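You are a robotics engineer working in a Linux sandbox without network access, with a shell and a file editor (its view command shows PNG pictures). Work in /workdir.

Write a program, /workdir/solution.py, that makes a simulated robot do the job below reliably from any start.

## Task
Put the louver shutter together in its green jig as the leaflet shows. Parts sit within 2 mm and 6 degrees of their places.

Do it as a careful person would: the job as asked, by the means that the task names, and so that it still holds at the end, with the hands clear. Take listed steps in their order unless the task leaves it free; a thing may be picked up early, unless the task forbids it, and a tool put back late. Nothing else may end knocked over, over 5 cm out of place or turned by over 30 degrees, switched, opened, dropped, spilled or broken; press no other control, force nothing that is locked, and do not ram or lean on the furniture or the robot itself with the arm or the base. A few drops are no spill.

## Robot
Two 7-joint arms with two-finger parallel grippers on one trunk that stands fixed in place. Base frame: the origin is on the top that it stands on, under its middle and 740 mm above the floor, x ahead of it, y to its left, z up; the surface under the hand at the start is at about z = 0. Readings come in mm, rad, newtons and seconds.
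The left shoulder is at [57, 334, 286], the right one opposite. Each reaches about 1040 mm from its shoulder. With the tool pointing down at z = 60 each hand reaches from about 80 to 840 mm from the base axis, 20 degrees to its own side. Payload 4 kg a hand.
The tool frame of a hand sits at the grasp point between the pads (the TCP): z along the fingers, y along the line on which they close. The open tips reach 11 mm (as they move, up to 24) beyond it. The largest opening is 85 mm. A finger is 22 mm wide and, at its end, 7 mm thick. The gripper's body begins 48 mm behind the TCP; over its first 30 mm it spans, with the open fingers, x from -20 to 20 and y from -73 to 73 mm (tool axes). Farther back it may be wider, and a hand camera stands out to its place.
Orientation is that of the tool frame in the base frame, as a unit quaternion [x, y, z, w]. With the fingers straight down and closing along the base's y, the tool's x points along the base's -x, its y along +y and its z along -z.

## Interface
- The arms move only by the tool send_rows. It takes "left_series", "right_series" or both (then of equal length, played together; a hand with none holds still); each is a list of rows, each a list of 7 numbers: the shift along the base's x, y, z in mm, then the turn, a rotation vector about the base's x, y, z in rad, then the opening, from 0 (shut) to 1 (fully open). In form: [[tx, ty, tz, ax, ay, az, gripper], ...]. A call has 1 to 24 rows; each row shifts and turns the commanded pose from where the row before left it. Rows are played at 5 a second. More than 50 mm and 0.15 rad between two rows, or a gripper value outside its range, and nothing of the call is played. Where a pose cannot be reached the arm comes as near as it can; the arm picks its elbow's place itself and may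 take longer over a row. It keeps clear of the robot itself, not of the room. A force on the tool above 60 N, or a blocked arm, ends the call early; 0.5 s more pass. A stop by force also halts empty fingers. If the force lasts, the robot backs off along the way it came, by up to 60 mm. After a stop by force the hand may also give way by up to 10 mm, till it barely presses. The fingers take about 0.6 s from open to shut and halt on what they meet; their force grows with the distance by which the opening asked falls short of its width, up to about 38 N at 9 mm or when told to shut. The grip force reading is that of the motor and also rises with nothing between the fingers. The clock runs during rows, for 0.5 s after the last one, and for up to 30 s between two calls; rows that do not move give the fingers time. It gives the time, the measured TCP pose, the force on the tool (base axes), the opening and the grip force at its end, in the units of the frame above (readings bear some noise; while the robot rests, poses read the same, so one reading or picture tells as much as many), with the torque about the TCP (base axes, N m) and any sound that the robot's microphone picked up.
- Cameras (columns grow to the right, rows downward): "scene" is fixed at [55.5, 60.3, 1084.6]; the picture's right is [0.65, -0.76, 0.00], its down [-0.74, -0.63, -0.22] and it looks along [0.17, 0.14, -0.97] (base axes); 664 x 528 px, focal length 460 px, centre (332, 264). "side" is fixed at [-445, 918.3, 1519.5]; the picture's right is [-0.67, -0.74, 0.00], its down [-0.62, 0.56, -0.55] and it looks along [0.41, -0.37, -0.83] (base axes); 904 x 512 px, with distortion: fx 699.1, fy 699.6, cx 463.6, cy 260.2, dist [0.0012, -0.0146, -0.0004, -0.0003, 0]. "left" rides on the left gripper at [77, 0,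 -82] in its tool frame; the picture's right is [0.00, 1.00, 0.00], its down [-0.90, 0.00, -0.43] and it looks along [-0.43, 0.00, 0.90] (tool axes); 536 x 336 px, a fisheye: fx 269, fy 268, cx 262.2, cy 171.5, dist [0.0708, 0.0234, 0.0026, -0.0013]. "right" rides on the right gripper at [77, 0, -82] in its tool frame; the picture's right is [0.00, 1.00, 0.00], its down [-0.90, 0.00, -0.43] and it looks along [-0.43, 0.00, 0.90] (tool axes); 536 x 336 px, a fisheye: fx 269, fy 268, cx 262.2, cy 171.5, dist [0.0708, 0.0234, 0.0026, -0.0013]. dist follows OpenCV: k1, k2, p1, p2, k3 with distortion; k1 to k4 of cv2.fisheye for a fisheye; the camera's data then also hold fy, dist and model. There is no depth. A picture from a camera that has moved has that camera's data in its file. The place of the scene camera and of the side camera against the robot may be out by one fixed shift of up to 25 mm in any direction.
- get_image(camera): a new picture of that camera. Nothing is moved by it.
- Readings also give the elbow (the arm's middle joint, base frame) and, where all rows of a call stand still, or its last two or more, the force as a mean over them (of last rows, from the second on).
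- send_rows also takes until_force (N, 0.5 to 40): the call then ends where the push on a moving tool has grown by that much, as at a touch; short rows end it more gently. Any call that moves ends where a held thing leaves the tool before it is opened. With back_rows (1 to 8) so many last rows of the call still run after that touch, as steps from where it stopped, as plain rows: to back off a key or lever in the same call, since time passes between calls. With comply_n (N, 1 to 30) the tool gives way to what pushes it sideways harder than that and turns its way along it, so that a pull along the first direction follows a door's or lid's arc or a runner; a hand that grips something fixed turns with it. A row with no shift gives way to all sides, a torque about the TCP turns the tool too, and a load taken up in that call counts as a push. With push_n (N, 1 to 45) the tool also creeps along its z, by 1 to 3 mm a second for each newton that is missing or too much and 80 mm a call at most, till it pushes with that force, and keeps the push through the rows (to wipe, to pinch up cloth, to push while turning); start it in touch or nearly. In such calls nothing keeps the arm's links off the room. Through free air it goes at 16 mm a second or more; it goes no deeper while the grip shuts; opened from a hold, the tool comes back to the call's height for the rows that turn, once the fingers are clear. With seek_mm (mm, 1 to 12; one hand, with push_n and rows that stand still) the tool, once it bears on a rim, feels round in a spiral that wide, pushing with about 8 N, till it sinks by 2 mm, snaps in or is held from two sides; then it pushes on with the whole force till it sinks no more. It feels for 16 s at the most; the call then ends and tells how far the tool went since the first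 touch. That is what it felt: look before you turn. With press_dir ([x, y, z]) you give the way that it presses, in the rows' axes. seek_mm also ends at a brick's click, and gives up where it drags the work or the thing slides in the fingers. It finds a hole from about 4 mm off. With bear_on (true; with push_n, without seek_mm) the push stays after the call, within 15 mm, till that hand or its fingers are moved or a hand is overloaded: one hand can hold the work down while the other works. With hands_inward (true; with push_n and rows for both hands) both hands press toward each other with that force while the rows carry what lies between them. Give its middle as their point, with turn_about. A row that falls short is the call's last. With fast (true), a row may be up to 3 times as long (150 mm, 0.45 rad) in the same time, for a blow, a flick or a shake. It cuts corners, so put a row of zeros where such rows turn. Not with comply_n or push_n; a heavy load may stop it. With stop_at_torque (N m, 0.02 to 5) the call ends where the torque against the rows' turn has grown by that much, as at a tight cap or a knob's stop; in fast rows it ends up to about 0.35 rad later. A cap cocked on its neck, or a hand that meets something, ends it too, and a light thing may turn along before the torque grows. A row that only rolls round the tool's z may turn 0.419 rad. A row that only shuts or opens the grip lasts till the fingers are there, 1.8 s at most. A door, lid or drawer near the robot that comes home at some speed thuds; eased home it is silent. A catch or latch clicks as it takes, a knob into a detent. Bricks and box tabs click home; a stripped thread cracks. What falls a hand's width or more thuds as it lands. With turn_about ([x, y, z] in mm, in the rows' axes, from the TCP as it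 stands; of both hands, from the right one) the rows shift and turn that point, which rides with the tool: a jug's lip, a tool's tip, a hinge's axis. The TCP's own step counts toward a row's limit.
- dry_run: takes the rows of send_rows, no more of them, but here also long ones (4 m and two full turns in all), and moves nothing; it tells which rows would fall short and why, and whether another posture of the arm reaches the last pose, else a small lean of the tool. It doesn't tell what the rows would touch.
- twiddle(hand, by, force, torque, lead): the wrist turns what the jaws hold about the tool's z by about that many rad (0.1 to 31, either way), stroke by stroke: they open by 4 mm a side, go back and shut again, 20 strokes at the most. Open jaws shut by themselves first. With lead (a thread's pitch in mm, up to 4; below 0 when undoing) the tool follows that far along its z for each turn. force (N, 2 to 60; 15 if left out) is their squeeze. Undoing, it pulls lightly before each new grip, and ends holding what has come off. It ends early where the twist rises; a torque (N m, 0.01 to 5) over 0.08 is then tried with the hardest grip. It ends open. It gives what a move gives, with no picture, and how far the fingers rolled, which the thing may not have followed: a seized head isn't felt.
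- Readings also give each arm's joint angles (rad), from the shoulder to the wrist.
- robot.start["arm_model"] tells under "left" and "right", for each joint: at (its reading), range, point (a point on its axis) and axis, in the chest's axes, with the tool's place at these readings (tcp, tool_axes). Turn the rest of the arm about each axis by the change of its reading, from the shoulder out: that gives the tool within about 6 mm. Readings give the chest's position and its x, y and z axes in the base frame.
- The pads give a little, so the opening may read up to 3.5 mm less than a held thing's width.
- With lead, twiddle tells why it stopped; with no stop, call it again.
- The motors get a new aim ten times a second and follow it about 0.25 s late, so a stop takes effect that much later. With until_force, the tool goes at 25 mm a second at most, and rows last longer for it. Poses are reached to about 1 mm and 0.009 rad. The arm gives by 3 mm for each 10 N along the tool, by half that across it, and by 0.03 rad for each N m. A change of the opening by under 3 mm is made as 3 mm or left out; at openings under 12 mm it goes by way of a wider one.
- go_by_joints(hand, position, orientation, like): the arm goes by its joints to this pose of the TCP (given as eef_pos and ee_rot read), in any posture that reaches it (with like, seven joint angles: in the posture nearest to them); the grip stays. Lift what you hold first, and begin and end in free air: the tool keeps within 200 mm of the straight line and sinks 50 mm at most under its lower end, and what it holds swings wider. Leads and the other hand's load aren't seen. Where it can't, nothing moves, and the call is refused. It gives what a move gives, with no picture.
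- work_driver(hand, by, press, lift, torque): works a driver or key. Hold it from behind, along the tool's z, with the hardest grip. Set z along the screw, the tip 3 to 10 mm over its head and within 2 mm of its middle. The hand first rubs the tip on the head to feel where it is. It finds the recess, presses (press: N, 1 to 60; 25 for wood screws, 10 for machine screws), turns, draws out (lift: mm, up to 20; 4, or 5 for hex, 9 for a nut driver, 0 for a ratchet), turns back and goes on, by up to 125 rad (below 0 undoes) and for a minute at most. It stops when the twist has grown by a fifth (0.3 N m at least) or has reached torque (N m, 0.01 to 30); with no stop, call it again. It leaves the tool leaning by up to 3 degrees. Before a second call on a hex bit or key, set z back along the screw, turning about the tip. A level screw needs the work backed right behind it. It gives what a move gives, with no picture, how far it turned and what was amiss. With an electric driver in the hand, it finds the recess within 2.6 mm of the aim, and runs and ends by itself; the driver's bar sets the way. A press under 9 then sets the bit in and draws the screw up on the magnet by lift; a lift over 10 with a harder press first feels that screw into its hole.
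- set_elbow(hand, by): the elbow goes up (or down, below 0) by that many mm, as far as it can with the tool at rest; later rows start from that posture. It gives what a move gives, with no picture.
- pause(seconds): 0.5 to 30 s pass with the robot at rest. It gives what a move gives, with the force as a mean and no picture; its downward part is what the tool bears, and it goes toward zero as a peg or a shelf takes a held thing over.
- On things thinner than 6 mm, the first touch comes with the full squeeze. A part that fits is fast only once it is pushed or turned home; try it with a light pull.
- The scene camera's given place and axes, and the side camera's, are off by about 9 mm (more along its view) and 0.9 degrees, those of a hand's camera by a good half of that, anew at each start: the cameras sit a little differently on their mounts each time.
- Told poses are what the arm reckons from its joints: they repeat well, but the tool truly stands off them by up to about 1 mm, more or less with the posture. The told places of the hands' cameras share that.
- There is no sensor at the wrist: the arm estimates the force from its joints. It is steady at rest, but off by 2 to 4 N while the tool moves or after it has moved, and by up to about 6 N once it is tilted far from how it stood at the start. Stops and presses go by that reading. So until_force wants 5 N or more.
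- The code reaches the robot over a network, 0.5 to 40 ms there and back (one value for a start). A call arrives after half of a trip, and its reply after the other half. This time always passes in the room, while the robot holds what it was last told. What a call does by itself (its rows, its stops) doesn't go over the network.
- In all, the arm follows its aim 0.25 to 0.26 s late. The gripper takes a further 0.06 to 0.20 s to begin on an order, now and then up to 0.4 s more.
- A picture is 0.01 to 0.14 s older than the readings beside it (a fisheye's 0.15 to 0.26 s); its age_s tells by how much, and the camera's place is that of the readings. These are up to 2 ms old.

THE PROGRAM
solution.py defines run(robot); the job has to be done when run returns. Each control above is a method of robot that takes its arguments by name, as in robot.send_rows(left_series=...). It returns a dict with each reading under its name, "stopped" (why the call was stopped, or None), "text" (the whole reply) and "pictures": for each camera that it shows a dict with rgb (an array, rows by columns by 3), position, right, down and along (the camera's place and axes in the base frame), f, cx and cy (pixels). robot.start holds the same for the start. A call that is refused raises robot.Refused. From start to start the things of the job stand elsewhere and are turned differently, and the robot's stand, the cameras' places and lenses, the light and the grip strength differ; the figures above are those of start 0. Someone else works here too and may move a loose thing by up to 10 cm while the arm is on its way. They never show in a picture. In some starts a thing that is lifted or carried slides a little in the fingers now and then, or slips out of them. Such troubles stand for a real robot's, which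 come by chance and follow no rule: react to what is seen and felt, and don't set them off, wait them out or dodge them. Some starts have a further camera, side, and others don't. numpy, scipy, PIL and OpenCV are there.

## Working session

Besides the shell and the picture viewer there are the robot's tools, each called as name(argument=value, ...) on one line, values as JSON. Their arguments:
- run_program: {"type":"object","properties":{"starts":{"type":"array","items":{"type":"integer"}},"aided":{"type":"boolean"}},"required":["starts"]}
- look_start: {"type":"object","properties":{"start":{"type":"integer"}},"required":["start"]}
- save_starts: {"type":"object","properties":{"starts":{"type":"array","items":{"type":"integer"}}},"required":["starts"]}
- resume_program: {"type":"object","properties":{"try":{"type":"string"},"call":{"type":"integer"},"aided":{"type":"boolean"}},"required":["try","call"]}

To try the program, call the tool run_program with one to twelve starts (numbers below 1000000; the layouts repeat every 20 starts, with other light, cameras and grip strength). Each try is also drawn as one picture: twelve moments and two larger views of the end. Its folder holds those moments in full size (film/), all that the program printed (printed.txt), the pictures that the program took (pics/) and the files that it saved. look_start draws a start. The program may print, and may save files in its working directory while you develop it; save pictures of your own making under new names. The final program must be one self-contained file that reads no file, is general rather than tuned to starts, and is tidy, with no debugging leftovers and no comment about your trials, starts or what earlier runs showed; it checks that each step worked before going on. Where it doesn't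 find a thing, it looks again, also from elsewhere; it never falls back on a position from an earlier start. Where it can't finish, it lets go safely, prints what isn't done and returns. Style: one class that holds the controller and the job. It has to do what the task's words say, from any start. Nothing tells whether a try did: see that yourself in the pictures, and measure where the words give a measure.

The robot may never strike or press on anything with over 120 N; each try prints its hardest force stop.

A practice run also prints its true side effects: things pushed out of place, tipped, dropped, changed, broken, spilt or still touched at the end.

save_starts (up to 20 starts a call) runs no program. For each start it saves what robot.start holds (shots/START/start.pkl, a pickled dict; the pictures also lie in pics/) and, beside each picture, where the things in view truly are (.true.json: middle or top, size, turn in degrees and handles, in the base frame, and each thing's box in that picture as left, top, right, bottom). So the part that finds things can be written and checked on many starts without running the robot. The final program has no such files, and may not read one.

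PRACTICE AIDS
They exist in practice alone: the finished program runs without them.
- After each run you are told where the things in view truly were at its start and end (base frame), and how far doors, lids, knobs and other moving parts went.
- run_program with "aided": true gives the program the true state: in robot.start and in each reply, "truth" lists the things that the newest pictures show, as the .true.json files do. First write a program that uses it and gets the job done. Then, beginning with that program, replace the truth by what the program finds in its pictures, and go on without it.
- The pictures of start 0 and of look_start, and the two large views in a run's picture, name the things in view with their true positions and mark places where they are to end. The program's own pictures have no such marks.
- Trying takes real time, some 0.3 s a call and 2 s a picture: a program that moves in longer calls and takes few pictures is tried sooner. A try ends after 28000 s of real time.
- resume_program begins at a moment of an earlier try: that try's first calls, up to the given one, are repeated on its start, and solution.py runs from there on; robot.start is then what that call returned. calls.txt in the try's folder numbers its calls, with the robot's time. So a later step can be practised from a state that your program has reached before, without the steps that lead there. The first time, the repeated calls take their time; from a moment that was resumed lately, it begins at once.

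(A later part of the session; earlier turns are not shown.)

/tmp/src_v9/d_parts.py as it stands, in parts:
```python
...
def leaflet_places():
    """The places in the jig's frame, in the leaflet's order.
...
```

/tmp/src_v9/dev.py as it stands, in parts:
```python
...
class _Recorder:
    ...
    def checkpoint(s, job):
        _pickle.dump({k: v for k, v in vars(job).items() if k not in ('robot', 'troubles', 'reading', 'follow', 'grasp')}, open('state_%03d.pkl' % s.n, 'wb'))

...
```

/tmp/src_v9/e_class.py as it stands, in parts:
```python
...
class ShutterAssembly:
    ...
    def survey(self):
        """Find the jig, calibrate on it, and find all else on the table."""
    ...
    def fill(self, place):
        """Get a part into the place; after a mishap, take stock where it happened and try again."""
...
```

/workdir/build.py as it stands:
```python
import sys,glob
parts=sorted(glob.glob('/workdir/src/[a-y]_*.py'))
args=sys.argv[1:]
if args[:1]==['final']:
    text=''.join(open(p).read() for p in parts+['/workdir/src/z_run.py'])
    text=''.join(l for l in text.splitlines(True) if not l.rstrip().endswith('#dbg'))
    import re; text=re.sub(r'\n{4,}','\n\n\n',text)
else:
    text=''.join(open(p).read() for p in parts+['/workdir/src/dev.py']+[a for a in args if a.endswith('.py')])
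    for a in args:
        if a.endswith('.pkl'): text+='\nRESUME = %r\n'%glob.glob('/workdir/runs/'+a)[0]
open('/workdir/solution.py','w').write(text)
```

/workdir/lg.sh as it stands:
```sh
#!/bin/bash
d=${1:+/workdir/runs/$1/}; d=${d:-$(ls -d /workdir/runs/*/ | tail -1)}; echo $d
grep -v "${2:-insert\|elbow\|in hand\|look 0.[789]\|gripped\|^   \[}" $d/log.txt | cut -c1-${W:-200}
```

run_program(starts=[94,95,96,97,98,99,100,101,102,103,104,105])

```text
start 94: the program ran to its end; ended at 890 s after 597 calls; force stops 0; side effects: none; picture: runs/046_start94/film.png
truly, at the start (base frame, mm): hinge stile middle [370.0, 258.0, 14.0], turned 175.0 degrees; plain stile middle [490.0, 335.0, 14.0], turned 178.0 degrees; shutter rail middle [309.0, -496.0, 14.0], turned 61.0 degrees; cover strip middle [357.0, 398.0, 5.0], turned 0.0 degrees; shutter rail middle [481.0, -373.0, 14.0], turned 14.0 degrees; cover strip middle [254.0, 484.0, 5.0], turned 8.0 degrees; corner peg middle [465.0, 50.0, 19.0], turned -127.0 degrees; corner peg middle [488.0, 173.0, 19.0], turned -140.0 degrees; corner peg middle [620.0, -321.0, 19.0], turned -87.0 degrees; corner peg middle [490.0, 97.0, 19.0], turned 158.0 degrees; louver slat middle [302.0, -226.0, 22.0], turned -90.0 degrees; louver slat middle [302.0, -254.0, 22.0], turned -90.0 degrees; louver slat middle [302.0, -282.0, 22.0], turned -90.0 degrees; louver slat middle [302.0, -310.0, 22.0], turned -90.0 degrees; louver slat middle [302.0, -338.0, 22.0], turned -90.0 degrees; louver slat middle [302.0, -366.0, 22.0], turned -90.0 degrees
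truly, at the end (base frame, mm): hinge stile middle [256.0, 20.0, 26.0], turned -90.0 degrees; plain stile middle [415.0, 20.0, 26.0], turned -90.0 degrees; shutter rail middle [338.0, -110.0, 26.0], turned 90.0 degrees; cover strip middle [415.0, 20.0, 45.0], turned -90.0 degrees; shutter rail middle [337.0, 150.0, 26.0], turned 90.0 degrees; cover strip middle [259.0, 20.0, 45.0], turned -90.0 degrees; corner peg middle [259.0, 150.0, 34.0], turned -146.0 degrees; corner peg middle [415.0, 150.0, 34.0], turned -101.0 degrees; corner peg middle [415.0, -110.0, 34.0], turned -78.0 degrees; corner peg middle [259.0, -110.0, 34.0], turned 124.0 degrees; louver slat middle [337.0, 107.0, 28.0], turned -90.0 degrees; louver slat middle [338.0, 78.0, 28.0], turned -90.0 degrees; louver slat middle [337.0, 49.0, 28.0], turned -90.0 degrees; louver slat middle [338.0, 20.0, 28.0], turned -90.0 degrees; louver slat middle [337.0, -9.0, 28.0], turned -90.0 degrees; louver slat middle [337.0, -38.0, 28.0], turned -90.0 degrees
The shutter is together.

start 95: the program ran to its end; ended at 1168 s after 768 calls; force stops 0; side effects: none; picture: runs/046_start95/film.png
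truly, at the start (base frame, mm): hinge stile middle [395.0, 255.0, 14.0], turned 178.0 degrees; plain stile middle [518.0, 338.0, 14.0], turned 1.0 degrees; shutter rail middle [458.0, -273.0, 14.0], turned 6.0 degrees; cover strip middle [386.0, 399.0, 5.0], turned -3.0 degrees; shutter rail middle [260.0, -482.0, 14.0], turned -64.0 degrees; cover strip middle [300.0, 505.0, 5.0], turned -1.0 degrees; corner peg middle [465.0, -149.0, 19.0], turned 127.0 degrees; corner peg middle [315.0, -162.0, 19.0], turned -150.0 degrees; corner peg middle [504.0, 143.0, 19.0], turned 161.0 degrees; corner peg middle [519.0, -338.0, 19.0], turned -89.0 degrees; louver slat middle [302.0, -226.0, 22.0], turned -90.0 degrees; louver slat middle [302.0, -254.0, 22.0], turned -90.0 degrees; louver slat middle [302.0, -282.0, 22.0], turned -90.0 degrees; louver slat middle [302.0, -310.0, 22.0], turned -90.0 degrees; louver slat middle [302.0, -338.0, 22.0], turned -90.0 degrees; louver slat middle [302.0, -366.0, 22.0], turned -90.0 degrees
truly, at the end (base frame, mm): hinge stile middle [256.0, 20.0, 26.0], turned -90.0 degrees; plain stile middle [415.0, 20.0, 26.0], turned -90.0 degrees; shutter rail middle [336.0, 150.0, 26.0], turned -90.0 degrees; cover strip middle [415.0, 20.0, 45.0], turned -90.0 degrees; shutter rail middle [337.0, -110.0, 26.0], turned -90.0 degrees; cover strip middle [259.0, 21.0, 45.0], turned -89.0 degrees; corner peg middle [415.0, 150.0, 34.0], turned 57.0 degrees; corner peg middle [259.0, -110.0, 34.0], turned -125.0 degrees; corner peg middle [258.0, 150.0, 34.0], turned -166.0 degrees; corner peg middle [415.0, -110.0, 34.0], turned 11.0 degrees; louver slat middle [337.0, 107.0, 28.0], turned -90.0 degrees; louver slat middle [337.0, 78.0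, 28.0], turned -90.0 degrees; louver slat middle [336.0, 49.0, 28.0], turned -90.0 degrees; louver slat middle [338.0, 20.0, 28.0], turned -90.0 degrees; louver slat middle [337.0, -9.0, 28.0], turned -90.0 degrees; louver slat middle [338.0, -38.0, 28.0], turned -90.0 degrees
peg 4: the right hand did not get through: stopped in row 5 (right hand): the held thing left the tool; the commanded pose is now the measured one
slat 6: the slat did not come up: stopped in row 3 (right hand): the held thing left the tool; the commanded pose is now the measured one
cover 1: the left hand did not get through: stopped in row 7 (left hand): the held thing left the tool; the commanded pose is now the measured one
The shutter is together.

start 96: the program ran to its end; ended at 908 s after 619 calls; force stops 0; side effects: none; picture: runs/046_start96/film.png
truly, at the start (base frame, mm): hinge stile middle [169.0, 228.0, 14.0], turned -173.0 degrees; plain stile middle [268.0, 303.0, 14.0], turned 179.0 degrees; shutter rail middle [428.0, -359.0, 14.0], turned -2.0 degrees; cover strip middle [493.0, 393.0, 5.0], turned -15.0 degrees; shutter rail middle [523.0, -351.0, 14.0], turned -11.0 degrees; cover strip middle [461.0, 528.0, 5.0], turned 178.0 degrees; corner peg middle [487.0, 79.0, 19.0], turned 30.0 degrees; corner peg middle [381.0, -159.0, 19.0], turned 53.0 degrees; corner peg middle [511.0, -222.0, 19.0], turned -168.0 degrees; corner peg middle [210.0, -5.0, 19.0], turned 113.0 degrees; louver slat middle [302.0, -226.0, 22.0], turned -90.0 degrees; louver slat middle [302.0, -254.0, 22.0], turned -90.0 degrees; louver slat middle [302.0, -282.0, 22.0], turned -90.0 degrees; louver slat middle [302.0, -310.0, 22.0], turned -90.0 degrees; louver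 slat middle [302.0, -338.0, 22.0], turned -90.0 degrees; louver slat middle [302.0, -366.0, 22.0], turned -90.0 degrees
truly, at the end (base frame, mm): hinge stile middle [256.0, 20.0, 26.0], turned -90.0 degrees; plain stile middle [415.0, 20.0, 26.0], turned -90.0 degrees; shutter rail middle [338.0, 150.0, 26.0], turned 90.0 degrees; cover strip middle [415.0, 19.0, 45.0], turned -90.0 degrees; shutter rail middle [337.0, -110.0, 26.0], turned -90.0 degrees; cover strip middle [259.0, 20.0, 45.0], turned 90.0 degrees; corner peg middle [415.0, 150.0, 34.0], turned 57.0 degrees; corner peg middle [259.0, -110.0, 34.0], turned 57.0 degrees; corner peg middle [415.0, -110.0, 34.0], turned -123.0 degrees; corner peg middle [259.0, 150.0, 34.0], turned 57.0 degrees; louver slat middle [338.0, 107.0, 28.0], turned -90.0 degrees; louver slat middle [338.0, 78.0, 28.0], turned -90.0 degrees; louver slat middle [338.0, 49.0, 28.0], turned -90.0 degrees; louver slat middle [338.0, 20.0, 28.0], turned -90.0 degrees; louver slat middle [338.0, -9.0, 28.0], turned -90.0 degrees; louver slat middle [338.0, -38.0, 28.0], turned -90.0 degrees
The shutter is together.

start 97: the program ran to its end; ended at 957 s after 610 calls; force stops 0; side effects: none; picture: runs/046_start97/film.png
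truly, at the start (base frame, mm): hinge stile middle [331.0, 248.0, 14.0], turned -180.0 degrees; plain stile middle [357.0, 326.0, 14.0], turned 179.0 degrees; shutter rail middle [595.0, -239.0, 14.0], turned -98.0 degrees; cover strip middle [310.0, 379.0, 5.0], turned 0.0 degrees; shutter rail middle [491.0, -408.0, 14.0], turned 37.0 degrees; cover strip middle [440.0, 512.0, 5.0], turned -15.0 degrees; corner peg middle [503.0, 102.0, 19.0], turned -163.0 degrees; corner peg middle [524.0, 207.0, 19.0], turned 157.0 degrees; corner peg middle [492.0, 44.0, 19.0], turned 122.0 degrees; corner peg middle [157.0, -205.0, 19.0], turned 68.0 degrees; louver slat middle [302.0, -226.0, 22.0], turned -90.0 degrees; louver slat middle [302.0, -254.0, 22.0], turned -90.0 degrees; louver slat middle [302.0, -282.0, 22.0], turned -90.0 degrees; louver slat middle [302.0, -310.0, 22.0], turned -90.0 degrees; louver slat middle [302.0, -338.0, 22.0], turned -90.0 degrees; louver slat middle [302.0, -366.0, 22.0], turned -90.0 degrees
truly, at the end (base frame, mm): hinge stile middle [256.0, 20.0, 26.0], turned -90.0 degrees; plain stile middle [415.0, 20.0, 26.0], turned -90.0 degrees; shutter rail middle [337.0, -111.0, 26.0], turned 90.0 degrees; cover strip middle [416.0, 20.0, 45.0], turned -90.0 degrees; shutter rail middle [337.0, 150.0, 26.0], turned 90.0 degrees; cover strip middle [259.0, 20.0, 45.0], turned -90.0 degrees; corner peg middle [259.0, 150.0, 34.0], turned -145.0 degrees; corner peg middle [415.0, 150.0, 34.0], turned -168.0 degrees; corner peg middle [416.0, -111.0, 34.0], turned 56.0 degrees; corner peg middle [259.0, -110.0, 34.0], turned 31.0 degrees; louver slat middle [338.0, 106.0, 28.0], turned -90.0 degrees; louver slat middle [338.0, 77.0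, 28.0], turned -90.0 degrees; louver slat middle [336.0, 48.0, 28.0], turned -90.0 degrees; louver slat middle [338.0, 19.0, 28.0], turned -90.0 degrees; louver slat middle [338.0, -10.0, 28.0], turned -90.0 degrees; louver slat middle [338.0, -39.0, 28.0], turned -90.0 degrees
The shutter is together.

start 98: the program ran to its end; ended at 891 s after 613 calls; force stops 0; side effects: none; picture: runs/046_start98/film.png
truly, at the start (base frame, mm): hinge stile middle [371.0, 126.0, 14.0], turned -6.0 degrees; plain stile middle [261.0, 232.0, 14.0], turned 178.0 degrees; shutter rail middle [432.0, -410.0, 14.0], turned 0.0 degrees; cover strip middle [359.0, 291.0, 5.0], turned -2.0 degrees; shutter rail middle [494.0, -397.0, 14.0], turned -179.0 degrees; cover strip middle [375.0, 394.0, 5.0], turned -2.0 degrees; corner peg middle [462.0, 214.0, 19.0], turned 165.0 degrees; corner peg middle [453.0, -556.0, 19.0], turned 28.0 degrees; corner peg middle [392.0, -432.0, 19.0], turned -63.0 degrees; corner peg middle [488.0, 4.0, 19.0], turned 136.0 degrees; louver slat middle [302.0, -326.0, 22.0], turned -90.0 degrees; louver slat middle [302.0, -354.0, 22.0], turned -90.0 degrees; louver slat middle [302.0, -382.0, 22.0], turned -90.0 degrees; louver slat middle [302.0, -410.0, 22.0], turned -90.0 degrees; louver slat middle [302.0, -438.0, 22.0], turned -90.0 degrees; louver slat middle [302.0, -466.0, 22.0], turned -90.0 degrees
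truly, at the end (base frame, mm): hinge stile middle [256.0, -80.0, 26.0], turned -90.0 degrees; plain stile middle [415.0, -80.0, 26.0], turned -90.0 degrees; shutter rail middle [337.0, 49.0, 26.0], turned 90.0 degrees; cover strip middle [415.0, -81.0, 45.0], turned -90.0 degrees; shutter rail middle [337.0, -211.0, 26.0], turned -90.0 degrees; cover strip middle [259.0, -81.0, 45.0], turned -89.0 degrees; corner peg middle [415.0, 49.0, 34.0], turned 124.0 degrees; corner peg middle [415.0, -211.0, 34.0], turned 56.0 degrees; corner peg middle [260.0, -210.0, 34.0], turned -37.0 degrees; corner peg middle [259.0, 50.0, 34.0], turned -169.0 degrees; louver slat middle [338.0, 6.0, 28.0], turned -90.0 degrees; louver slat middle [338.0, -23.0, 28.0], turned -90.0 degrees; louver slat middle [338.0, -52.0, 28.0], turned -90.0 degrees; louver slat middle [337.0, -81.0, 28.0], turned -90.0 degrees; louver slat middle [338.0, -110.0, 28.0], turned -90.0 degrees; louver slat middle [338.0, -139.0, 28.0], turned -90.0 degrees
The shutter is together.

start 99: the program ran to its end; ended at 989 s after 670 calls; force stops 0; side effects: none; picture: runs/046_start99/film.png
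truly, at the start (base frame, mm): hinge stile middle [360.0, 241.0, 14.0], turned -178.0 degrees; plain stile middle [319.0, 317.0, 14.0], turned 176.0 degrees; shutter rail middle [369.0, -475.0, 14.0], turned 106.0 degrees; cover strip middle [361.0, 381.0, 5.0], turned 1.0 degrees; shutter rail middle [515.0, -344.0, 14.0], turned -179.0 degrees; cover strip middle [334.0, 477.0, 5.0], turned 170.0 degrees; corner peg middle [495.0, 112.0, 19.0], turned 116.0 degrees; corner peg middle [415.0, -343.0, 19.0], turned 173.0 degrees; corner peg middle [363.0, -177.0, 19.0], turned -70.0 degrees; corner peg middle [629.0, -282.0, 19.0], turned 155.0 degrees; louver slat middle [302.0, -226.0, 22.0], turned -90.0 degrees; louver slat middle [302.0, -254.0, 22.0], turned -90.0 degrees; louver slat middle [302.0, -282.0, 22.0], turned -90.0 degrees; louver slat middle [302.0, -310.0, 22.0], turned -90.0 degrees; louver slat middle [302.0, -338.0, 22.0], turned -90.0 degrees; louver slat middle [302.0, -366.0, 22.0], turned -90.0 degrees
truly, at the end (base frame, mm): hinge stile middle [256.0, 20.0, 26.0], turned -90.0 degrees; plain stile middle [415.0, 20.0, 26.0], turned -90.0 degrees; shutter rail middle [337.0, -110.0, 26.0], turned 90.0 degrees; cover strip middle [414.0, 20.0, 45.0], turned -90.0 degrees; shutter rail middle [337.0, 150.0, 26.0], turned -90.0 degrees; cover strip middle [259.0, 21.0, 45.0], turned 90.0 degrees; corner peg middle [259.0, 150.0, 34.0], turned -168.0 degrees; corner peg middle [415.0, -110.0, 34.0], turned 167.0 degrees; corner peg middle [259.0, -110.0, 34.0], turned -80.0 degrees; corner peg middle [415.0, 150.0, 34.0], turned -146.0 degrees; louver slat middle [338.0, 106.0, 28.0], turned -90.0 degrees; louver slat middle [338.0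, 77.0, 28.0], turned -90.0 degrees; louver slat middle [337.0, 48.0, 28.0], turned -90.0 degrees; louver slat middle [337.0, 19.0, 28.0], turned -90.0 degrees; louver slat middle [338.0, -10.0, 28.0], turned -90.0 degrees; louver slat middle [338.0, -39.0, 28.0], turned -90.0 degrees
rail 1: the rail did not come up: stopped in row 4 (right hand): the held thing left the tool; the commanded pose is now the measured one
The shutter is together.

start 100: the program ran to its end; ended at 1213 s after 775 calls; force stops 0; side effects: none; picture: runs/046_start100/film.png
truly, at the start (base frame, mm): hinge stile middle [205.0, 453.0, 14.0], turned 174.0 degrees; plain stile middle [285.0, 532.0, 14.0], turned 177.0 degrees; shutter rail middle [339.0, -200.0, 14.0], turned 176.0 degrees; cover strip middle [277.0, 590.0, 5.0], turned 0.0 degrees; shutter rail middle [520.0, -81.0, 14.0], turned -79.0 degrees; cover strip middle [320.0, 653.0, 5.0], turned 0.0 degrees; corner peg middle [336.0, -14.0, 19.0], turned 83.0 degrees; corner peg middle [262.0, 12.0, 19.0], turned 154.0 degrees; corner peg middle [366.0, -59.0, 19.0], turned 104.0 degrees; corner peg middle [349.0, 18.0, 19.0], turned -73.0 degrees; louver slat middle [202.0, -26.0, 22.0], turned -90.0 degrees; louver slat middle [202.0, -54.0, 22.0], turned -90.0 degrees; louver slat middle [202.0, -82.0, 22.0], turned -90.0 degrees; louver slat middle [202.0, -110.0, 22.0], turned -90.0 degrees; louver slat middle [202.0, -138.0, 22.0], turned -90.0 degrees; louver slat middle [202.0, -166.0, 22.0], turned -90.0 degrees
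truly, at the end (base frame, mm): hinge stile middle [156.0, 220.0, 26.0], turned -90.0 degrees; plain stile middle [315.0, 220.0, 26.0], turned -90.0 degrees; shutter rail middle [237.0, 89.0, 26.0], turned -90.0 degrees; cover strip middle [315.0, 219.0, 45.0], turned -89.0 degrees; shutter rail middle [237.0, 350.0, 26.0], turned 90.0 degrees; cover strip middle [159.0, 220.0, 45.0], turned -90.0 degrees; corner peg middle [159.0, 351.0, 34.0], turned 34.0 degrees; corner peg middle [316.0, 89.0, 34.0], turned 124.0 degrees; corner peg middle [159.0, 90.0, 34.0], turned -12.0 degrees; louver slat middle [238.0, 307.0, 28.0], turned -90.0 degrees; louver slat middle [238.0, 278.0, 28.0], turned -90.0 degrees; louver slat middle [237.0, 133.0, 28.0], turned 90.0 degrees; louver slat middle [237.0, 249.0, 28.0], turned -90.0 degrees; louver slat middle [238.0, 220.0, 28.0], turned -90.0 degrees; louver slat middle [238.0, 191.0, 28.0], turned -90.0 degrees; louver slat middle [238.0, 162.0, 28.0], turned -90.0 degrees
slat 3: the slat did not come up: stopped in row 3 (left hand): the held thing left the tool; the commanded pose is now the measured one
slat 3: the slat is not where it was
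The shutter is together.

start 101: the program ran to its end; ended at 825 s after 402 calls; force stops 0; side effects: none; picture: runs/046_start101/film.png
truly, at the start (base frame, mm): hinge stile middle [379.0, 398.0, 14.0], turned -178.0 degrees; plain stile middle [485.0, 473.0, 14.0], turned -4.0 degrees; shutter rail middle [419.0, -162.0, 14.0], turned 4.0 degrees; cover strip middle [393.0, 536.0, 5.0], turned 1.0 degrees; shutter rail middle [554.0, -214.0, 14.0], turned 139.0 degrees; cover strip middle [295.0, 620.0, 5.0], turned 168.0 degrees; corner peg middle [430.0, -40.0, 19.0], turned -44.0 degrees; corner peg middle [111.0, -21.0, 19.0], turned 143.0 degrees; corner peg middle [355.0, -31.0, 19.0], turned -152.0 degrees; corner peg middle [315.0, -16.0, 19.0], turned 136.0 degrees; louver slat middle [302.0, -76.0, 22.0], turned -90.0 degrees; louver slat middle [302.0, -104.0, 22.0], turned -90.0 degrees; louver slat middle [302.0, -132.0, 22.0], turned -90.0 degrees; louver slat middle [302.0, -160.0, 22.0], turned -90.0 degrees; louver slat middle [302.0, -188.0, 22.0], turned -90.0 degrees; louver slat middle [302.0, -216.0, 22.0], turned -90.0 degrees
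truly, at the end (base frame, mm): hinge stile middle [256.0, 170.0, 26.0], turned -90.0 degrees; plain stile middle [501.0, 397.0, 14.0], turned -6.0 degrees; shutter rail middle [419.0, -162.0, 14.0], turned 4.0 degrees; cover strip middle [393.0, 536.0, 5.0], turned 1.0 degrees; shutter rail middle [554.0, -214.0, 14.0], turned 139.0 degrees; cover strip middle [295.0, 620.0, 5.0], turned 168.0 degrees; corner peg middle [430.0, -40.0, 19.0], turned -44.0 degrees; corner peg middle [111.0, -21.0, 19.0], turned 143.0 degrees; corner peg middle [355.0, -31.0, 19.0], turned -152.0 degrees; corner peg middle [315.0, -16.0, 19.0], turned 136.0 degrees; louver slat middle [302.0, -76.0, 22.0], turned -90.0 degrees; louver slat middle [302.0, -104.0, 22.0], turned -90.0 degrees; louver slat middle [302.0, -132.0, 22.0], turned -90.0 degrees; louver slat middle [302.0, -160.0, 22.0], turned -90.0 degrees; louver slat middle [302.0, -188.0, 22.0], turned -90.0 degrees; louver slat middle [302.0, -216.0, 22.0], turned -90.0 degrees
plain stile: the plain stile is not where it was
plain stile: no plain stile is to be seen
plain stile: no plain stile is to be seen
plain stile: no plain stile is to be seen
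plain stile: no plain stile is to be seen
plain stile: no plain stile is to be seen
plain stile: no plain stile is to be seen
plain stile: no plain stile is to be seen
Giving up: plain stile could not be put in.
Not done: plain stile, rail 1, rail 2, peg 1, peg 2, peg 3, peg 4, slat 1, slat 2, slat 3, slat 4, slat 5, slat 6, slat 7, cover 1, cover 2

start 102: the program ran to its end; ended at 946 s after 649 calls; force stops 0; side effects: none; picture: runs/046_start102/film.png
truly, at the start (base frame, mm): hinge stile middle [336.0, 249.0, 14.0], turned -173.0 degrees; plain stile middle [392.0, 334.0, 14.0], turned 179.0 degrees; shutter rail middle [425.0, -277.0, 14.0], turned -3.0 degrees; cover strip middle [333.0, 390.0, 5.0], turned 2.0 degrees; shutter rail middle [544.0, -366.0, 14.0], turned -153.0 degrees; cover strip middle [324.0, 499.0, 5.0], turned -173.0 degrees; corner peg middle [489.0, -180.0, 19.0], turned 100.0 degrees; corner peg middle [210.0, -32.0, 19.0], turned -62.0 degrees; corner peg middle [482.0, -95.0, 19.0], turned -34.0 degrees; corner peg middle [465.0, 94.0, 19.0], turned -44.0 degrees; louver slat middle [302.0, -226.0, 22.0], turned -90.0 degrees; louver slat middle [302.0, -254.0, 22.0], turned -90.0 degrees; louver slat middle [302.0, -282.0, 22.0], turned -90.0 degrees; louver slat middle [302.0, -310.0, 22.0], turned -90.0 degrees; louver slat middle [302.0, -338.0, 22.0], turned -90.0 degrees; louver slat middle [302.0, -366.0, 22.0], turned -90.0 degrees
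truly, at the end (base frame, mm): hinge stile middle [256.0, 20.0, 26.0], turned -90.0 degrees; plain stile middle [415.0, 20.0, 26.0], turned -90.0 degrees; shutter rail middle [336.0, 150.0, 26.0], turned -90.0 degrees; cover strip middle [415.0, 21.0, 45.0], turned -90.0 degrees; shutter rail middle [337.0, -110.0, 26.0], turned -90.0 degrees; cover strip middle [258.0, 20.0, 45.0], turned 90.0 degrees; corner peg middle [415.0, -110.0, 34.0], turned 72.0 degrees; corner peg middle [258.0, 150.0, 34.0], turned -123.0 degrees; corner peg middle [259.0, -110.0, 34.0], turned -170.0 degrees; corner peg middle [415.0, 150.0, 34.0], turned -11.0 degrees; louver slat middle [338.0, 106.0, 28.0], turned -90.0 degrees; louver slat middle [338.0, 77.0, 28.0], turned -90.0 degrees; louver slat middle [338.0, 48.0, 28.0], turned -90.0 degrees; louver slat middle [337.0, 19.0, 28.0], turned -90.0 degrees; louver slat middle [338.0, -10.0, 28.0], turned -90.0 degrees; louver slat middle [338.0, -39.0, 28.0], turned -90.0 degrees
rail 1: the rail is not where it was
The shutter is together.

start 103: the program ran to its end; ended at 908 s after 618 calls; force stops 0; side effects: none; picture: runs/046_start103/film.png
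truly, at the start (base frame, mm): hinge stile middle [335.0, 257.0, 14.0], turned -177.0 degrees; plain stile middle [306.0, 343.0, 14.0], turned 178.0 degrees; shutter rail middle [445.0, -295.0, 14.0], turned 1.0 degrees; cover strip middle [308.0, 415.0, 5.0], turned 1.0 degrees; shutter rail middle [515.0, -327.0, 14.0], turned -3.0 degrees; cover strip middle [330.0, 515.0, 5.0], turned 12.0 degrees; corner peg middle [515.0, 141.0, 19.0], turned -10.0 degrees; corner peg middle [654.0, -231.0, 19.0], turned -62.0 degrees; corner peg middle [507.0, -185.0, 19.0], turned 98.0 degrees; corner peg middle [395.0, -353.0, 19.0], turned 39.0 degrees; louver slat middle [302.0, -226.0, 22.0], turned -90.0 degrees; louver slat middle [302.0, -254.0, 22.0], turned -90.0 degrees; louver slat middle [302.0, -282.0, 22.0], turned -90.0 degrees; louver slat middle [302.0, -310.0, 22.0], turned -90.0 degrees; louver slat middle [302.0, -338.0, 22.0], turned -90.0 degrees; louver slat middle [302.0, -366.0, 22.0], turned -90.0 degrees
truly, at the end (base frame, mm): hinge stile middle [256.0, 20.0, 26.0], turned -90.0 degrees; plain stile middle [415.0, 20.0, 26.0], turned -90.0 degrees; shutter rail middle [338.0, 150.0, 26.0], turned -90.0 degrees; cover strip middle [416.0, 20.0, 45.0], turned -90.0 degrees; shutter rail middle [338.0, -110.0, 26.0], turned -90.0 degrees; cover strip middle [259.0, 20.0, 45.0], turned -90.0 degrees; corner peg middle [259.0, 150.0, 34.0], turned -11.0 degrees; corner peg middle [259.0, -110.0, 34.0], turned 55.0 degrees; corner peg middle [416.0, -110.0, 34.0], turned 56.0 degrees; louver slat middle [338.0, 106.0, 28.0], turned -90.0 degrees; louver slat middle [338.0, 77.0, 28.0], turned -90.0 degrees; louver slat middle [338.0, 48.0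, 28.0], turned -90.0 degrees; louver slat middle [338.0, 19.0, 28.0], turned -90.0 degrees; louver slat middle [338.0, -10.0, 28.0], turned -90.0 degrees; louver slat middle [338.0, -39.0, 28.0], turned -90.0 degrees; louver slat middle [337.0, -68.0, 28.0], turned -90.0 degrees
The shutter is together.

start 104: the program ran to its end; ended at 983 s after 656 calls; force stops 0; side effects: none; picture: runs/046_start104/film.png
truly, at the start (base frame, mm): hinge stile middle [301.0, 343.0, 14.0], turned 175.0 degrees; plain stile middle [330.0, 412.0, 14.0], turned -179.0 degrees; shutter rail middle [370.0, -267.0, 14.0], turned -4.0 degrees; cover strip middle [268.0, 518.0, 5.0], turned -3.0 degrees; shutter rail middle [515.0, -271.0, 14.0], turned -177.0 degrees; cover strip middle [315.0, 591.0, 5.0], turned -2.0 degrees; corner peg middle [193.0, -77.0, 19.0], turned -52.0 degrees; corner peg middle [430.0, 165.0, 5.0], turned -90.0 degrees; corner peg middle [507.0, -129.0, 19.0], turned 65.0 degrees; corner peg middle [426.0, -86.0, 19.0], turned -100.0 degrees; louver slat middle [252.0, -126.0, 22.0], turned -90.0 degrees; louver slat middle [252.0, -154.0, 22.0], turned -90.0 degrees; louver slat middle [252.0, -182.0, 22.0], turned -90.0 degrees; louver slat middle [252.0, -210.0, 22.0], turned -90.0 degrees; louver slat middle [252.0, -238.0, 22.0], turned -90.0 degrees; louver slat middle [252.0, -266.0, 22.0], turned -90.0 degrees
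truly, at the end (base frame, mm): hinge stile middle [206.0, 120.0, 26.0], turned -90.0 degrees; plain stile middle [365.0, 120.0, 26.0], turned -90.0 degrees; shutter rail middle [287.0, 250.0, 26.0], turned -90.0 degrees; cover strip middle [365.0, 119.0, 45.0], turned -89.0 degrees; shutter rail middle [288.0, -10.0, 26.0], turned 90.0 degrees; cover strip middle [209.0, 119.0, 45.0], turned -89.0 degrees; corner peg middle [208.0, 250.0, 34.0], turned -122.0 degrees; corner peg middle [365.0, -11.0, 34.0], turned -101.0 degrees; corner peg middle [365.0, 250.0, 34.0], turned 57.0 degrees; corner peg middle [210.0, -11.0, 34.0], turned -78.0 degrees; louver slat middle [288.0, 206.0, 28.0], turned -90.0 degrees; louver slat middle [288.0, 177.0, 28.0], turned -90.0 degrees; louver slat middle [288.0, 148.0, 28.0], turned -90.0 degrees; louver slat middle [288.0, 119.0, 28.0], turned -90.0 degrees; louver slat middle [288.0, 90.0, 28.0], turned -90.0 degrees; louver slat middle [288.0, 61.0, 28.0], turned -90.0 degrees
The shutter is together.

start 105: the program ran to its end; ended at 957 s after 651 calls; force stops 0; side effects: none; picture: runs/046_start105/film.png
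truly, at the start (base frame, mm): hinge stile middle [325.0, 350.0, 14.0], turned 174.0 degrees; plain stile middle [343.0, 426.0, 14.0], turned 177.0 degrees; shutter rail middle [277.0, -367.0, 14.0], turned -101.0 degrees; cover strip middle [348.0, 532.0, 5.0], turned -16.0 degrees; shutter rail middle [580.0, -274.0, 14.0], turned -158.0 degrees; cover strip middle [295.0, 646.0, 5.0], turned -175.0 degrees; corner peg middle [459.0, -106.0, 19.0], turned 66.0 degrees; corner peg middle [298.0, -95.0, 19.0], turned 28.0 degrees; corner peg middle [414.0, 16.0, 19.0], turned 29.0 degrees; corner peg middle [464.0, 246.0, 19.0], turned -88.0 degrees; louver slat middle [252.0, -126.0, 22.0], turned -90.0 degrees; louver slat middle [252.0, -154.0, 22.0], turned -90.0 degrees; louver slat middle [252.0, -182.0, 22.0], turned -90.0 degrees; louver slat middle [252.0, -210.0, 22.0], turned -90.0 degrees; louver slat middle [252.0, -238.0, 22.0], turned -90.0 degrees; louver slat middle [252.0, -266.0, 22.0], turned -90.0 degrees
truly, at the end (base frame, mm): hinge stile middle [206.0, 120.0, 26.0], turned -90.0 degrees; plain stile middle [365.0, 120.0, 26.0], turned -90.0 degrees; shutter rail middle [288.0, -10.0, 26.0], turned -90.0 degrees; cover strip middle [365.0, 119.0, 45.0], turned -90.0 degrees; shutter rail middle [287.0, 250.0, 26.0], turned -90.0 degrees; cover strip middle [209.0, 120.0, 45.0], turned 91.0 degrees; corner peg middle [366.0, -10.0, 34.0], turned 33.0 degrees; corner peg middle [210.0, -10.0, 34.0], turned -33.0 degrees; corner peg middle [209.0, 250.0, 34.0], turned 124.0 degrees; corner peg middle [365.0, 250.0, 34.0], turned -11.0 degrees; louver slat middle [287.0, 206.0, 28.0], turned -90.0 degrees; louver slat middle [288.0,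 177.0, 28.0], turned -90.0 degrees; louver slat middle [286.0, 148.0, 28.0], turned -90.0 degrees; louver slat middle [287.0, 119.0, 28.0], turned -90.0 degrees; louver slat middle [288.0, 90.0, 28.0], turned -90.0 degrees; louver slat middle [287.0, 61.0, 28.0], turned -90.0 degrees
The shutter is together.
```

View /workdir/runs/046_start101/film.png

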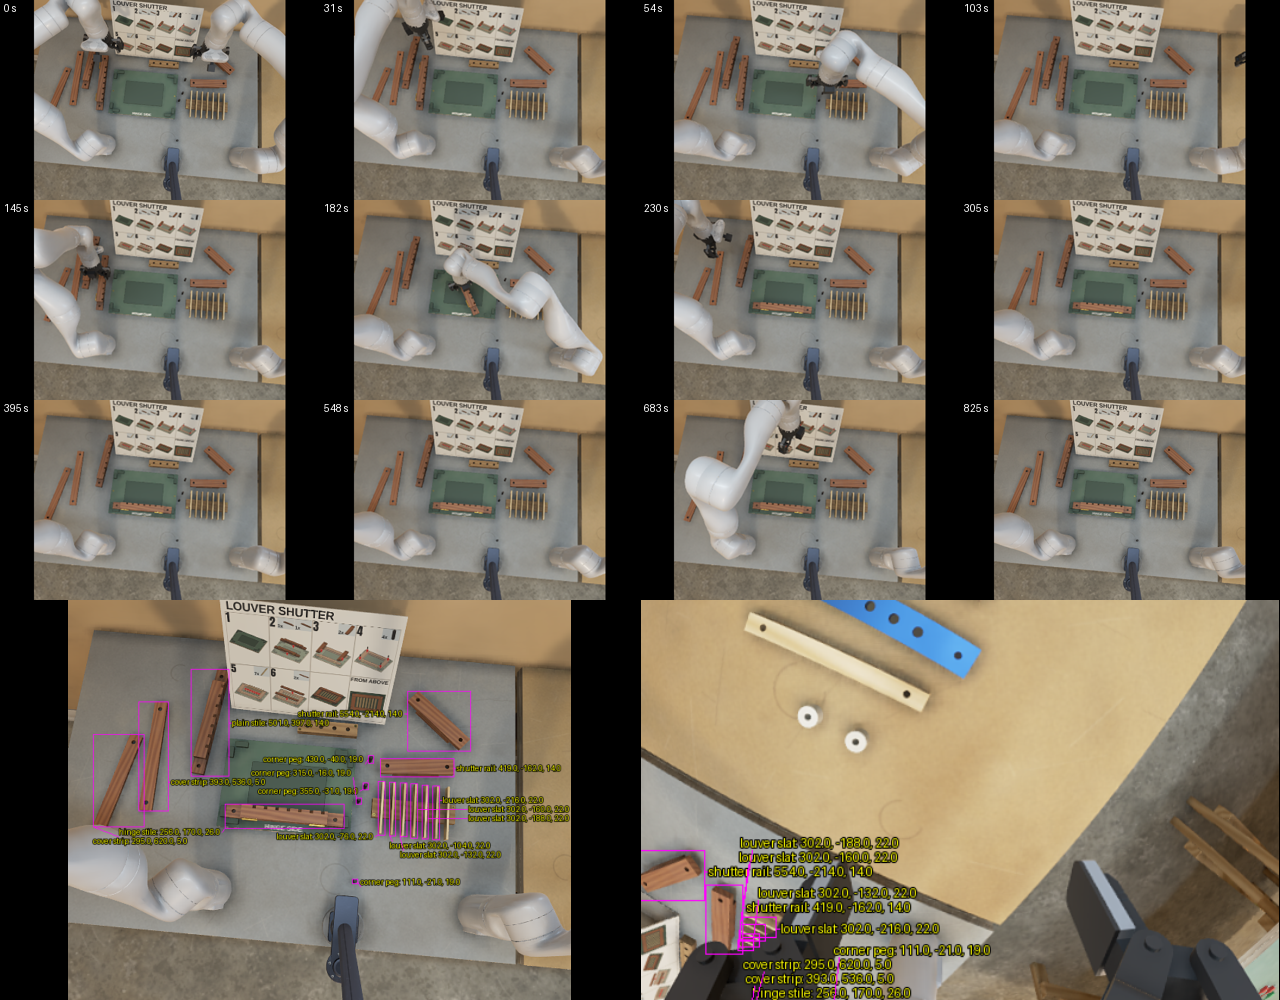

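```bash
cd /workdir; python3 build.py; ls runs/046_start101; ls runs/046_start101/pics | wc -l; sed -n 85,135p runs/046_start101/calls.txt | cut -c1-120
```

```text
calls.txt
film
film.png
pics
printed.txt
solution.py
228
85 182.8 s send_rows
86 185.5 s send_rows
87 187.1 s send_rows
88 188.1 s pause
89 188.1 s get_image
90 189.3 s send_rows
91 192.6 s send_rows
92 193.6 s pause
93 193.6 s get_image
94 194.9 s send_rows
95 197.8 s send_rows
96 198.7 s send_rows
97 199.7 s send_rows
98 201.4 s send_rows
99 202.4 s pause
100 202.4 s get_image
101 204.1 s send_rows
102 205.4 s send_rows
103 206.7 s send_rows
104 207.7 s pause
105 207.8 s get_image
106 213.9 s send_rows
107 217.7 s send_rows
108 221.8 s send_rows
109 222.8 s pause
110 222.9 s get_image
111 223.7 s send_rows
112 224.4 s send_rows
113 228.8 s send_rows
114 229.8 s pause
115 229.8 s get_image
116 234.2 s send_rows
117 235.2 s pause
118 235.2 s get_image
119 239.6 s send_rows
120 240.6 s pause
121 240.7 s get_image
122 254.5 s send_rows
123 255.5 s pause
124 255.5 s get_image
125 260.4 s send_rows
126 261.4 s pause
127 261.4 s get_image
128 264.6 s send_rows
129 265.7 s pause
130 265.7 s get_image
131 269.0 s send_rows
132 270.1 s pause
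133 270.1 s get_image
134 272.1 s send_rows
135 277.7 s send_rows
```

```bash
cd /workdir; cat > exp/two.py <<'EOF'


def experiment(job):
    global ATTEMPTS
    ATTEMPTS = 2
    job.places = job.places[:2]
    job.places += leaflet_places()[2:]
    job.survey()
    for place in job.places[:2]:
        job.robot.checkpoint(job)
        job.fill(place)
EOF
python3 build.py exp/two.py
```

```text
(no output)
```

run_program(starts=[101], aided=true)

```text
start 101: the program ran to its end; ended at 306 s after 159 calls; force stops 0; side effects: none; picture: runs/047_start101/film.png
truly, at the start (base frame, mm): hinge stile middle [379.0, 398.0, 14.0], turned -178.0 degrees; plain stile middle [485.0, 473.0, 14.0], turned -4.0 degrees; shutter rail middle [419.0, -162.0, 14.0], turned 4.0 degrees; cover strip middle [393.0, 536.0, 5.0], turned 1.0 degrees; shutter rail middle [554.0, -214.0, 14.0], turned 139.0 degrees; cover strip middle [295.0, 620.0, 5.0], turned 168.0 degrees; corner peg middle [430.0, -40.0, 19.0], turned -44.0 degrees; corner peg middle [111.0, -21.0, 19.0], turned 143.0 degrees; corner peg middle [355.0, -31.0, 19.0], turned -152.0 degrees; corner peg middle [315.0, -16.0, 19.0], turned 136.0 degrees; louver slat middle [302.0, -76.0, 22.0], turned -90.0 degrees; louver slat middle [302.0, -104.0, 22.0], turned -90.0 degrees; louver slat middle [302.0, -132.0, 22.0], turned -90.0 degrees; louver slat middle [302.0, -160.0, 22.0], turned -90.0 degrees; louver slat middle [302.0, -188.0, 22.0], turned -90.0 degrees; louver slat middle [302.0, -216.0, 22.0], turned -90.0 degrees
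truly, at the end (base frame, mm): hinge stile middle [256.0, 170.0, 26.0], turned -90.0 degrees; plain stile middle [415.0, 171.0, 26.0], turned -90.0 degrees; shutter rail middle [419.0, -162.0, 14.0], turned 4.0 degrees; cover strip middle [393.0, 536.0, 5.0], turned 1.0 degrees; shutter rail middle [558.0, -275.0, 14.0], turned 94.0 degrees; cover strip middle [295.0, 620.0, 5.0], turned 168.0 degrees; corner peg middle [430.0, -40.0, 19.0], turned -44.0 degrees; corner peg middle [111.0, -21.0, 19.0], turned 143.0 degrees; corner peg middle [355.0, -31.0, 19.0], turned -152.0 degrees; corner peg middle [315.0, -16.0, 19.0], turned 136.0 degrees; louver slat middle [302.0, -76.0, 22.0], turned -90.0 degrees; louver slat middle [302.0, -104.0, 22.0], turned -90.0 degrees; louver slat middle [302.0, -132.0, 22.0], turned -90.0 degrees; louver slat middle [302.0, -160.0, 22.0], turned -90.0 degrees; louver slat middle [302.0, -188.0, 22.0], turned -90.0 degrees; louver slat middle [302.0, -216.0, 22.0], turned -90.0 degrees
plain stile: the plain stile is not where it was
calls 159 real 141 cpu 45 robot t 305.9
```

```bash
cd /workdir; ./lg.sh 047_start101 'elbow\|insert' | cut -c1-200; ls runs/046_start101/pics | sed -n 1,80p | tr '\n' ' '; cat runs/046_start101/pics/$(ls runs/046_start101/pics | grep json | sed -n 25p); cat one.py lib.py
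```

```text
/workdir/runs/047_start101/
  unwound 178 [-48.  27. -76.  90.  26.  83. 103.]
jig (337.0 171.2 12.0 | 0.0 -0.0 0.1) leaflet (542.0 244.6 6.0 | -0.0 30.0 -1.2) 0.52 ['(-3.0 3.1 3.8 | 0.1 0.7 -0.5)', '(-3.0 0.9 -4.0 | -0.4 0.2 -0.1)']
   seen plain stile (485.0 474.4 14.1 | -0.0 0.0 -3.9) [0.3, 0.44, 0.34, 0.46, 0.67]
  found peg (430.0 -38.6 19.0 | -0.0 -0.0 59.4) 0.96 True
  found peg (111.1 -20.6 19.0 | 0.0 0.0 55.4) 0.95 True
  found peg (355.8 -30.2 19.0 | -0.0 0.0 56.1) 0.93 True
  found rail (554.1 -212.3 14.0 | -0.0 0.0 48.8) 0.89 True
  found peg (315.2 -15.4 19.0 | -0.0 0.0 55.7) 0.86 True
  found hinge stile (379.0 396.9 14.1 | -0.0 0.0 -177.9) 0.85 True
  found cover (392.2 537.7 4.5 | -0.0 -0.0 1.5) 0.84 True
  found rail (419.8 -160.9 14.0 | 0.0 -0.0 94.2) 0.83 True
  found cover (294.3 622.0 4.5 | 0.0 -0.0 168.4) 0.81 True
  found plain stile (485.0 474.4 14.1 | -0.0 0.0 -3.9) 0.67 True
hinge stile call 64 left cost 12.4 0.0 grip (-4.8 -0.0 17.0 | 180.0 12.0 180.0) 44  cpu 0.3
  look 0.81 (378.2 395.9 14.1 | 0.0 0.0 -178.0) moved [-0.7 -1.   0. ] true-est [-0.8  0.7 -0.1] tilt 0
  gripped 34.1 22.7 [0.7, -0.6, -0.2] (-0.5 -0.3 -0.5 | 0.4 -0.2 0.2)
  in hand 0.85 (-1.2 -0.8 -0.5 | 1.2 0.1 0.2) 34.1 true-est [0.3 1.  0.2] tilt 0
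  aside (362.0 171.3 30.0 | -0.0 0.0 -149.9) 0.4 16
hinge stile call 79 right cost 0.5 0.0 grip (0.0 -0.0 15.2 | -180.0 0.0 -180.0) 44  cpu 0.2
  look 0.85 (362.2 171.0 30.0 | -0.0 0.0 -149.6) moved [ 0.2 -0.3  0. ] true-est [ 0.   0.4 -0. ] tilt 0
  gripped 34.1 22.6 [0.1, -1.7, 1.1] (-0.3 -0.1 0.4 | -0.0 0.1 0.2)
  in hand 0.87 (-1.1 0.6 0.6 | -0.2 -0.3 0.2) 34.1 true-est [ 1.2  0.4 -0.5] tilt 0
  in hand 0.88 (-0.2 0.1 -0.2 | 0.4 0.0 -0.0) 34.1 true-est [ 0.8 -0.2 -0.2] tilt 0
  centred [0.  0.3] [0.  0.3] [0. 0.] [1.1, -1.5, 3.8]
  confirm 0.87 (0.4 -0.1 0.6 | 0.0 -0.0 -0.1) [0.4 0.6] true-est [ 0.7 -0.2 -0.5] tilt 0
plain stile call 106 left cost 0.9 0.0 grip (-10.2 0.0 17.0 | 180.0 12.0 -0.0) 44  cpu 0.3
  look 0.0 (485.0 474.4 14.1 | -0.0 0.0 -3.9) moved [0. 0. 0.] 
plain stile: the plain stile is not where it was
MISHAP at call 111 left (474.8 475.0 79.6 | -179.9 11.9 -3.6) {'plain stile'}
  stray plain stile [12533] [(0.67, '(473.2 397.2 15.4 | -0.2 -0.3 -0.9)'), (0.42, '(394.8 398.6 15.6 | -179.9 0.0 179.1)')]
  flat 0.66 (473.3 397.3 15.4 | -0.0 -0.0 -1.0)
  stray plain stile [13140] [(0.63, '(473.4 397.2 15.4 | -0.1 -0.2 -1.0)'), (0.4, '(395.5 398.4 15.2 | -179.7 -0.1 179.0)')]
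  flat 0.63 (473.4 397.2 15.3 | -0.0 -0.0 -1.0)
  adopted true-est [ 0.6 -1.2 -1.3] tilt 0
plain stile call 132 left cost 2.0 0.1 grip (4.8 -0.0 17.0 | 180.0 12.0 -0.0) 44  cpu 0.3
  look 0.88 (473.3 396.7 14.9 | 0.0 -0.1 -1.0) moved [-0.1 -0.5 -0.4] true-est [ 0.7 -0.7 -0.9] tilt 0
  gripped 34.1 23.1 [0.2, -0.8, 1.5] (0.4 0.4 -0.2 | 0.2 -0.1 -0.1)
  in hand 0.93 (0.0 -0.1 -0.6 | 0.2 2.9 0.4) 34.1 true-est [ 0.5 -0.2 -0.1] tilt 3
  in hand 0.93 (-0.1 -0.2 -0.1 | 0.2 0.1 -0.2) 34.1 true-est [ 0.5 -0.1 -0.5] tilt 0
  centred [-0.1 -0.2] [-0.1 -0.2] [0. 0.] [-0.8, 0.0, 3.7]
  confirm 0.93 (-0.3 -0.2 0.6 | 0.1 0.1 -0.2) [0.7 0.8] true-est [ 0.6  0.2 -0.6] tilt 0
calls 159 real 141 cpu 45 robot t 305.9
000_left.json 000_left.png 000_right.json 000_right.png 000_scene.json 000_scene.png 000_side.json 000_side.png 012_left.json 012_left.png 016_left.json 016_left.png 021_left.json 021_left.png 025_left.json 025_left.png 028_left.json 028_left.png 034_right.json 034_right.png 038_right.json 038_right.png 041_right.json 041_right.png 045_right.json 045_right.png 049_right.json 049_right.png 054_right.json 054_right.png 059_right.json 059_right.png 064_right.json 064_right.png 073_left.json 073_left.png 077_left.json 077_left.png 080_left.json 080_left.png 085_left.json 085_left.png 089_left.json 089_left.png 093_left.json 093_left.png 106_right.json 106_right.png 111_right.json 111_right.png 116_right.json 116_right.png 123_right.json 123_right.png 129_right.json 129_right.png 135_left.json 135_left.png 141_left.json 141_left.png 144_left.json 144_left.png 147_left.json 147_left.png 151_left.json 151_left.png 154_left.json 154_left.png 157_left.json 157_left.png 161_left.json 161_left.png 165_right.json 165_right.png 169_right.json 169_right.png 172_right.json 172_right.png 175_right.json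 175_right.png {"position": [428.0, 210.4, 125.8], "right": [0.503, -0.8643, 0.0008], "down": [-0.78, -0.4536, 0.4312], "along": [-0.3724, -0.2175, -0.9022], "f": 269.0, "cx": 262.2, "cy": 171.5, "fy": 268.0, "dist": [0.0708, 0.0234, 0.0026, -0.0013], "model": "fisheye", "age_s": 0.175}# rebuild the job and a view at one picture of a run
from lib import *
def at(run,call):
    log=load(run); d=sorted(glob.glob(f'runs/{run}*/'),key=len)[0]
    num=lambda f:int(f.split('_')[-1][:-4]); f=max((f for f in glob.glob(d+'state_*.pkl') if num(f)<=call),key=num)
    job=ShutterAssembly.__new__(ShutterAssembly); vars(job).update({'tried':[],'losses':{},**pickle.load(open(f,'rb'))})
    class R:
        def pause(s,**k): return log[s.i-1][2]
        def get_image(s,**k): return log[s.i][2]
        def true(s,i): return ''
    job.robot=R()
    def view(i):
        assert log[i][0]=='get_image',[j for j in range(max(i-15,0),min(i+15,len(log))) if log[j][0]=='get_image']
        job.robot.i=i; return job.picture(log[i][1]['camera'])
    return job,log,view
import glob,pickle,sys,time
_time=time
for _p in sorted(glob.glob('/workdir/src/[a-y]_*.py')): exec(compile(open(_p).read(),_p,'exec'))
np.set_printoptions(precision=2,suppress=True,linewidth=170)
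def load(run):
    out=[]; f=open(sorted(glob.glob(f"/workdir/runs/{run}*/replies.pkl"),key=lambda p:(len(p),p))[0],'rb')
    while True:
        try: n,kw,r=pickle.load(f)
        except EOFError: return out
        if isinstance(r,dict):
            for p in r['pictures'].values(): p['rgb']=cv2.imdecode(p['rgb'],1)
        out.append((n,kw,r))
class End(Exception): pass
class Replay:
    class Refused(Exception): pass
    def __init__(s,run,stop=None): s.log=load(run); s.start=s.log[0][2]; s.n=0; s.stop=stop
    def checkpoint(s,job): pass
    def mishap(s,job): pass
    def true(s,item): return ''
    def __getattr__(s,name):
        def call(**kw):
            if s.n+1>=len(s.log) or s.n==s.stop: raise End()
            s.n+=1; n,k,r=s.log[s.n]
            if n!=name: raise End(f'diverged at {s.n}: {n} vs {name}')
            if isinstance(r,str): raise s.Refused(r)
            return r
        return call
def pv(p):
    return '(%.1f %.1f %.1f | %.1f %.1f %.1f)'%(*p[:3,3],*Rotation.from_matrix(p[:3,:3]).as_euler('xyz',degrees=True))
def draw(view,items,others=(),s=2,crop=None):
    im=cv2.resize(view.rgb[...,::-1].astype(np.uint8),None,fx=s,fy=s,interpolation=cv2.INTER_CUBIC)
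    edge=cv2.Canny(cv2.resize((view.clear>.99).astype(np.uint8)*255,None,fx=s,fy=s),50,100)>0; im[edge]=(255,0,0)
    for m in match_all([view],list(items),list(others),2):
        px=project(view,transform(m.item.pose,m.points))
        for a,w,e in zip(px,m.weights,m.error):
            cv2.circle(im,tuple(np.round((a+.5)*s-.5).astype(int)),1 if s>2 else 0,(0,255,255) if w>0 and abs(e)<1.2 else (255,0,255),-1)
    return im
```

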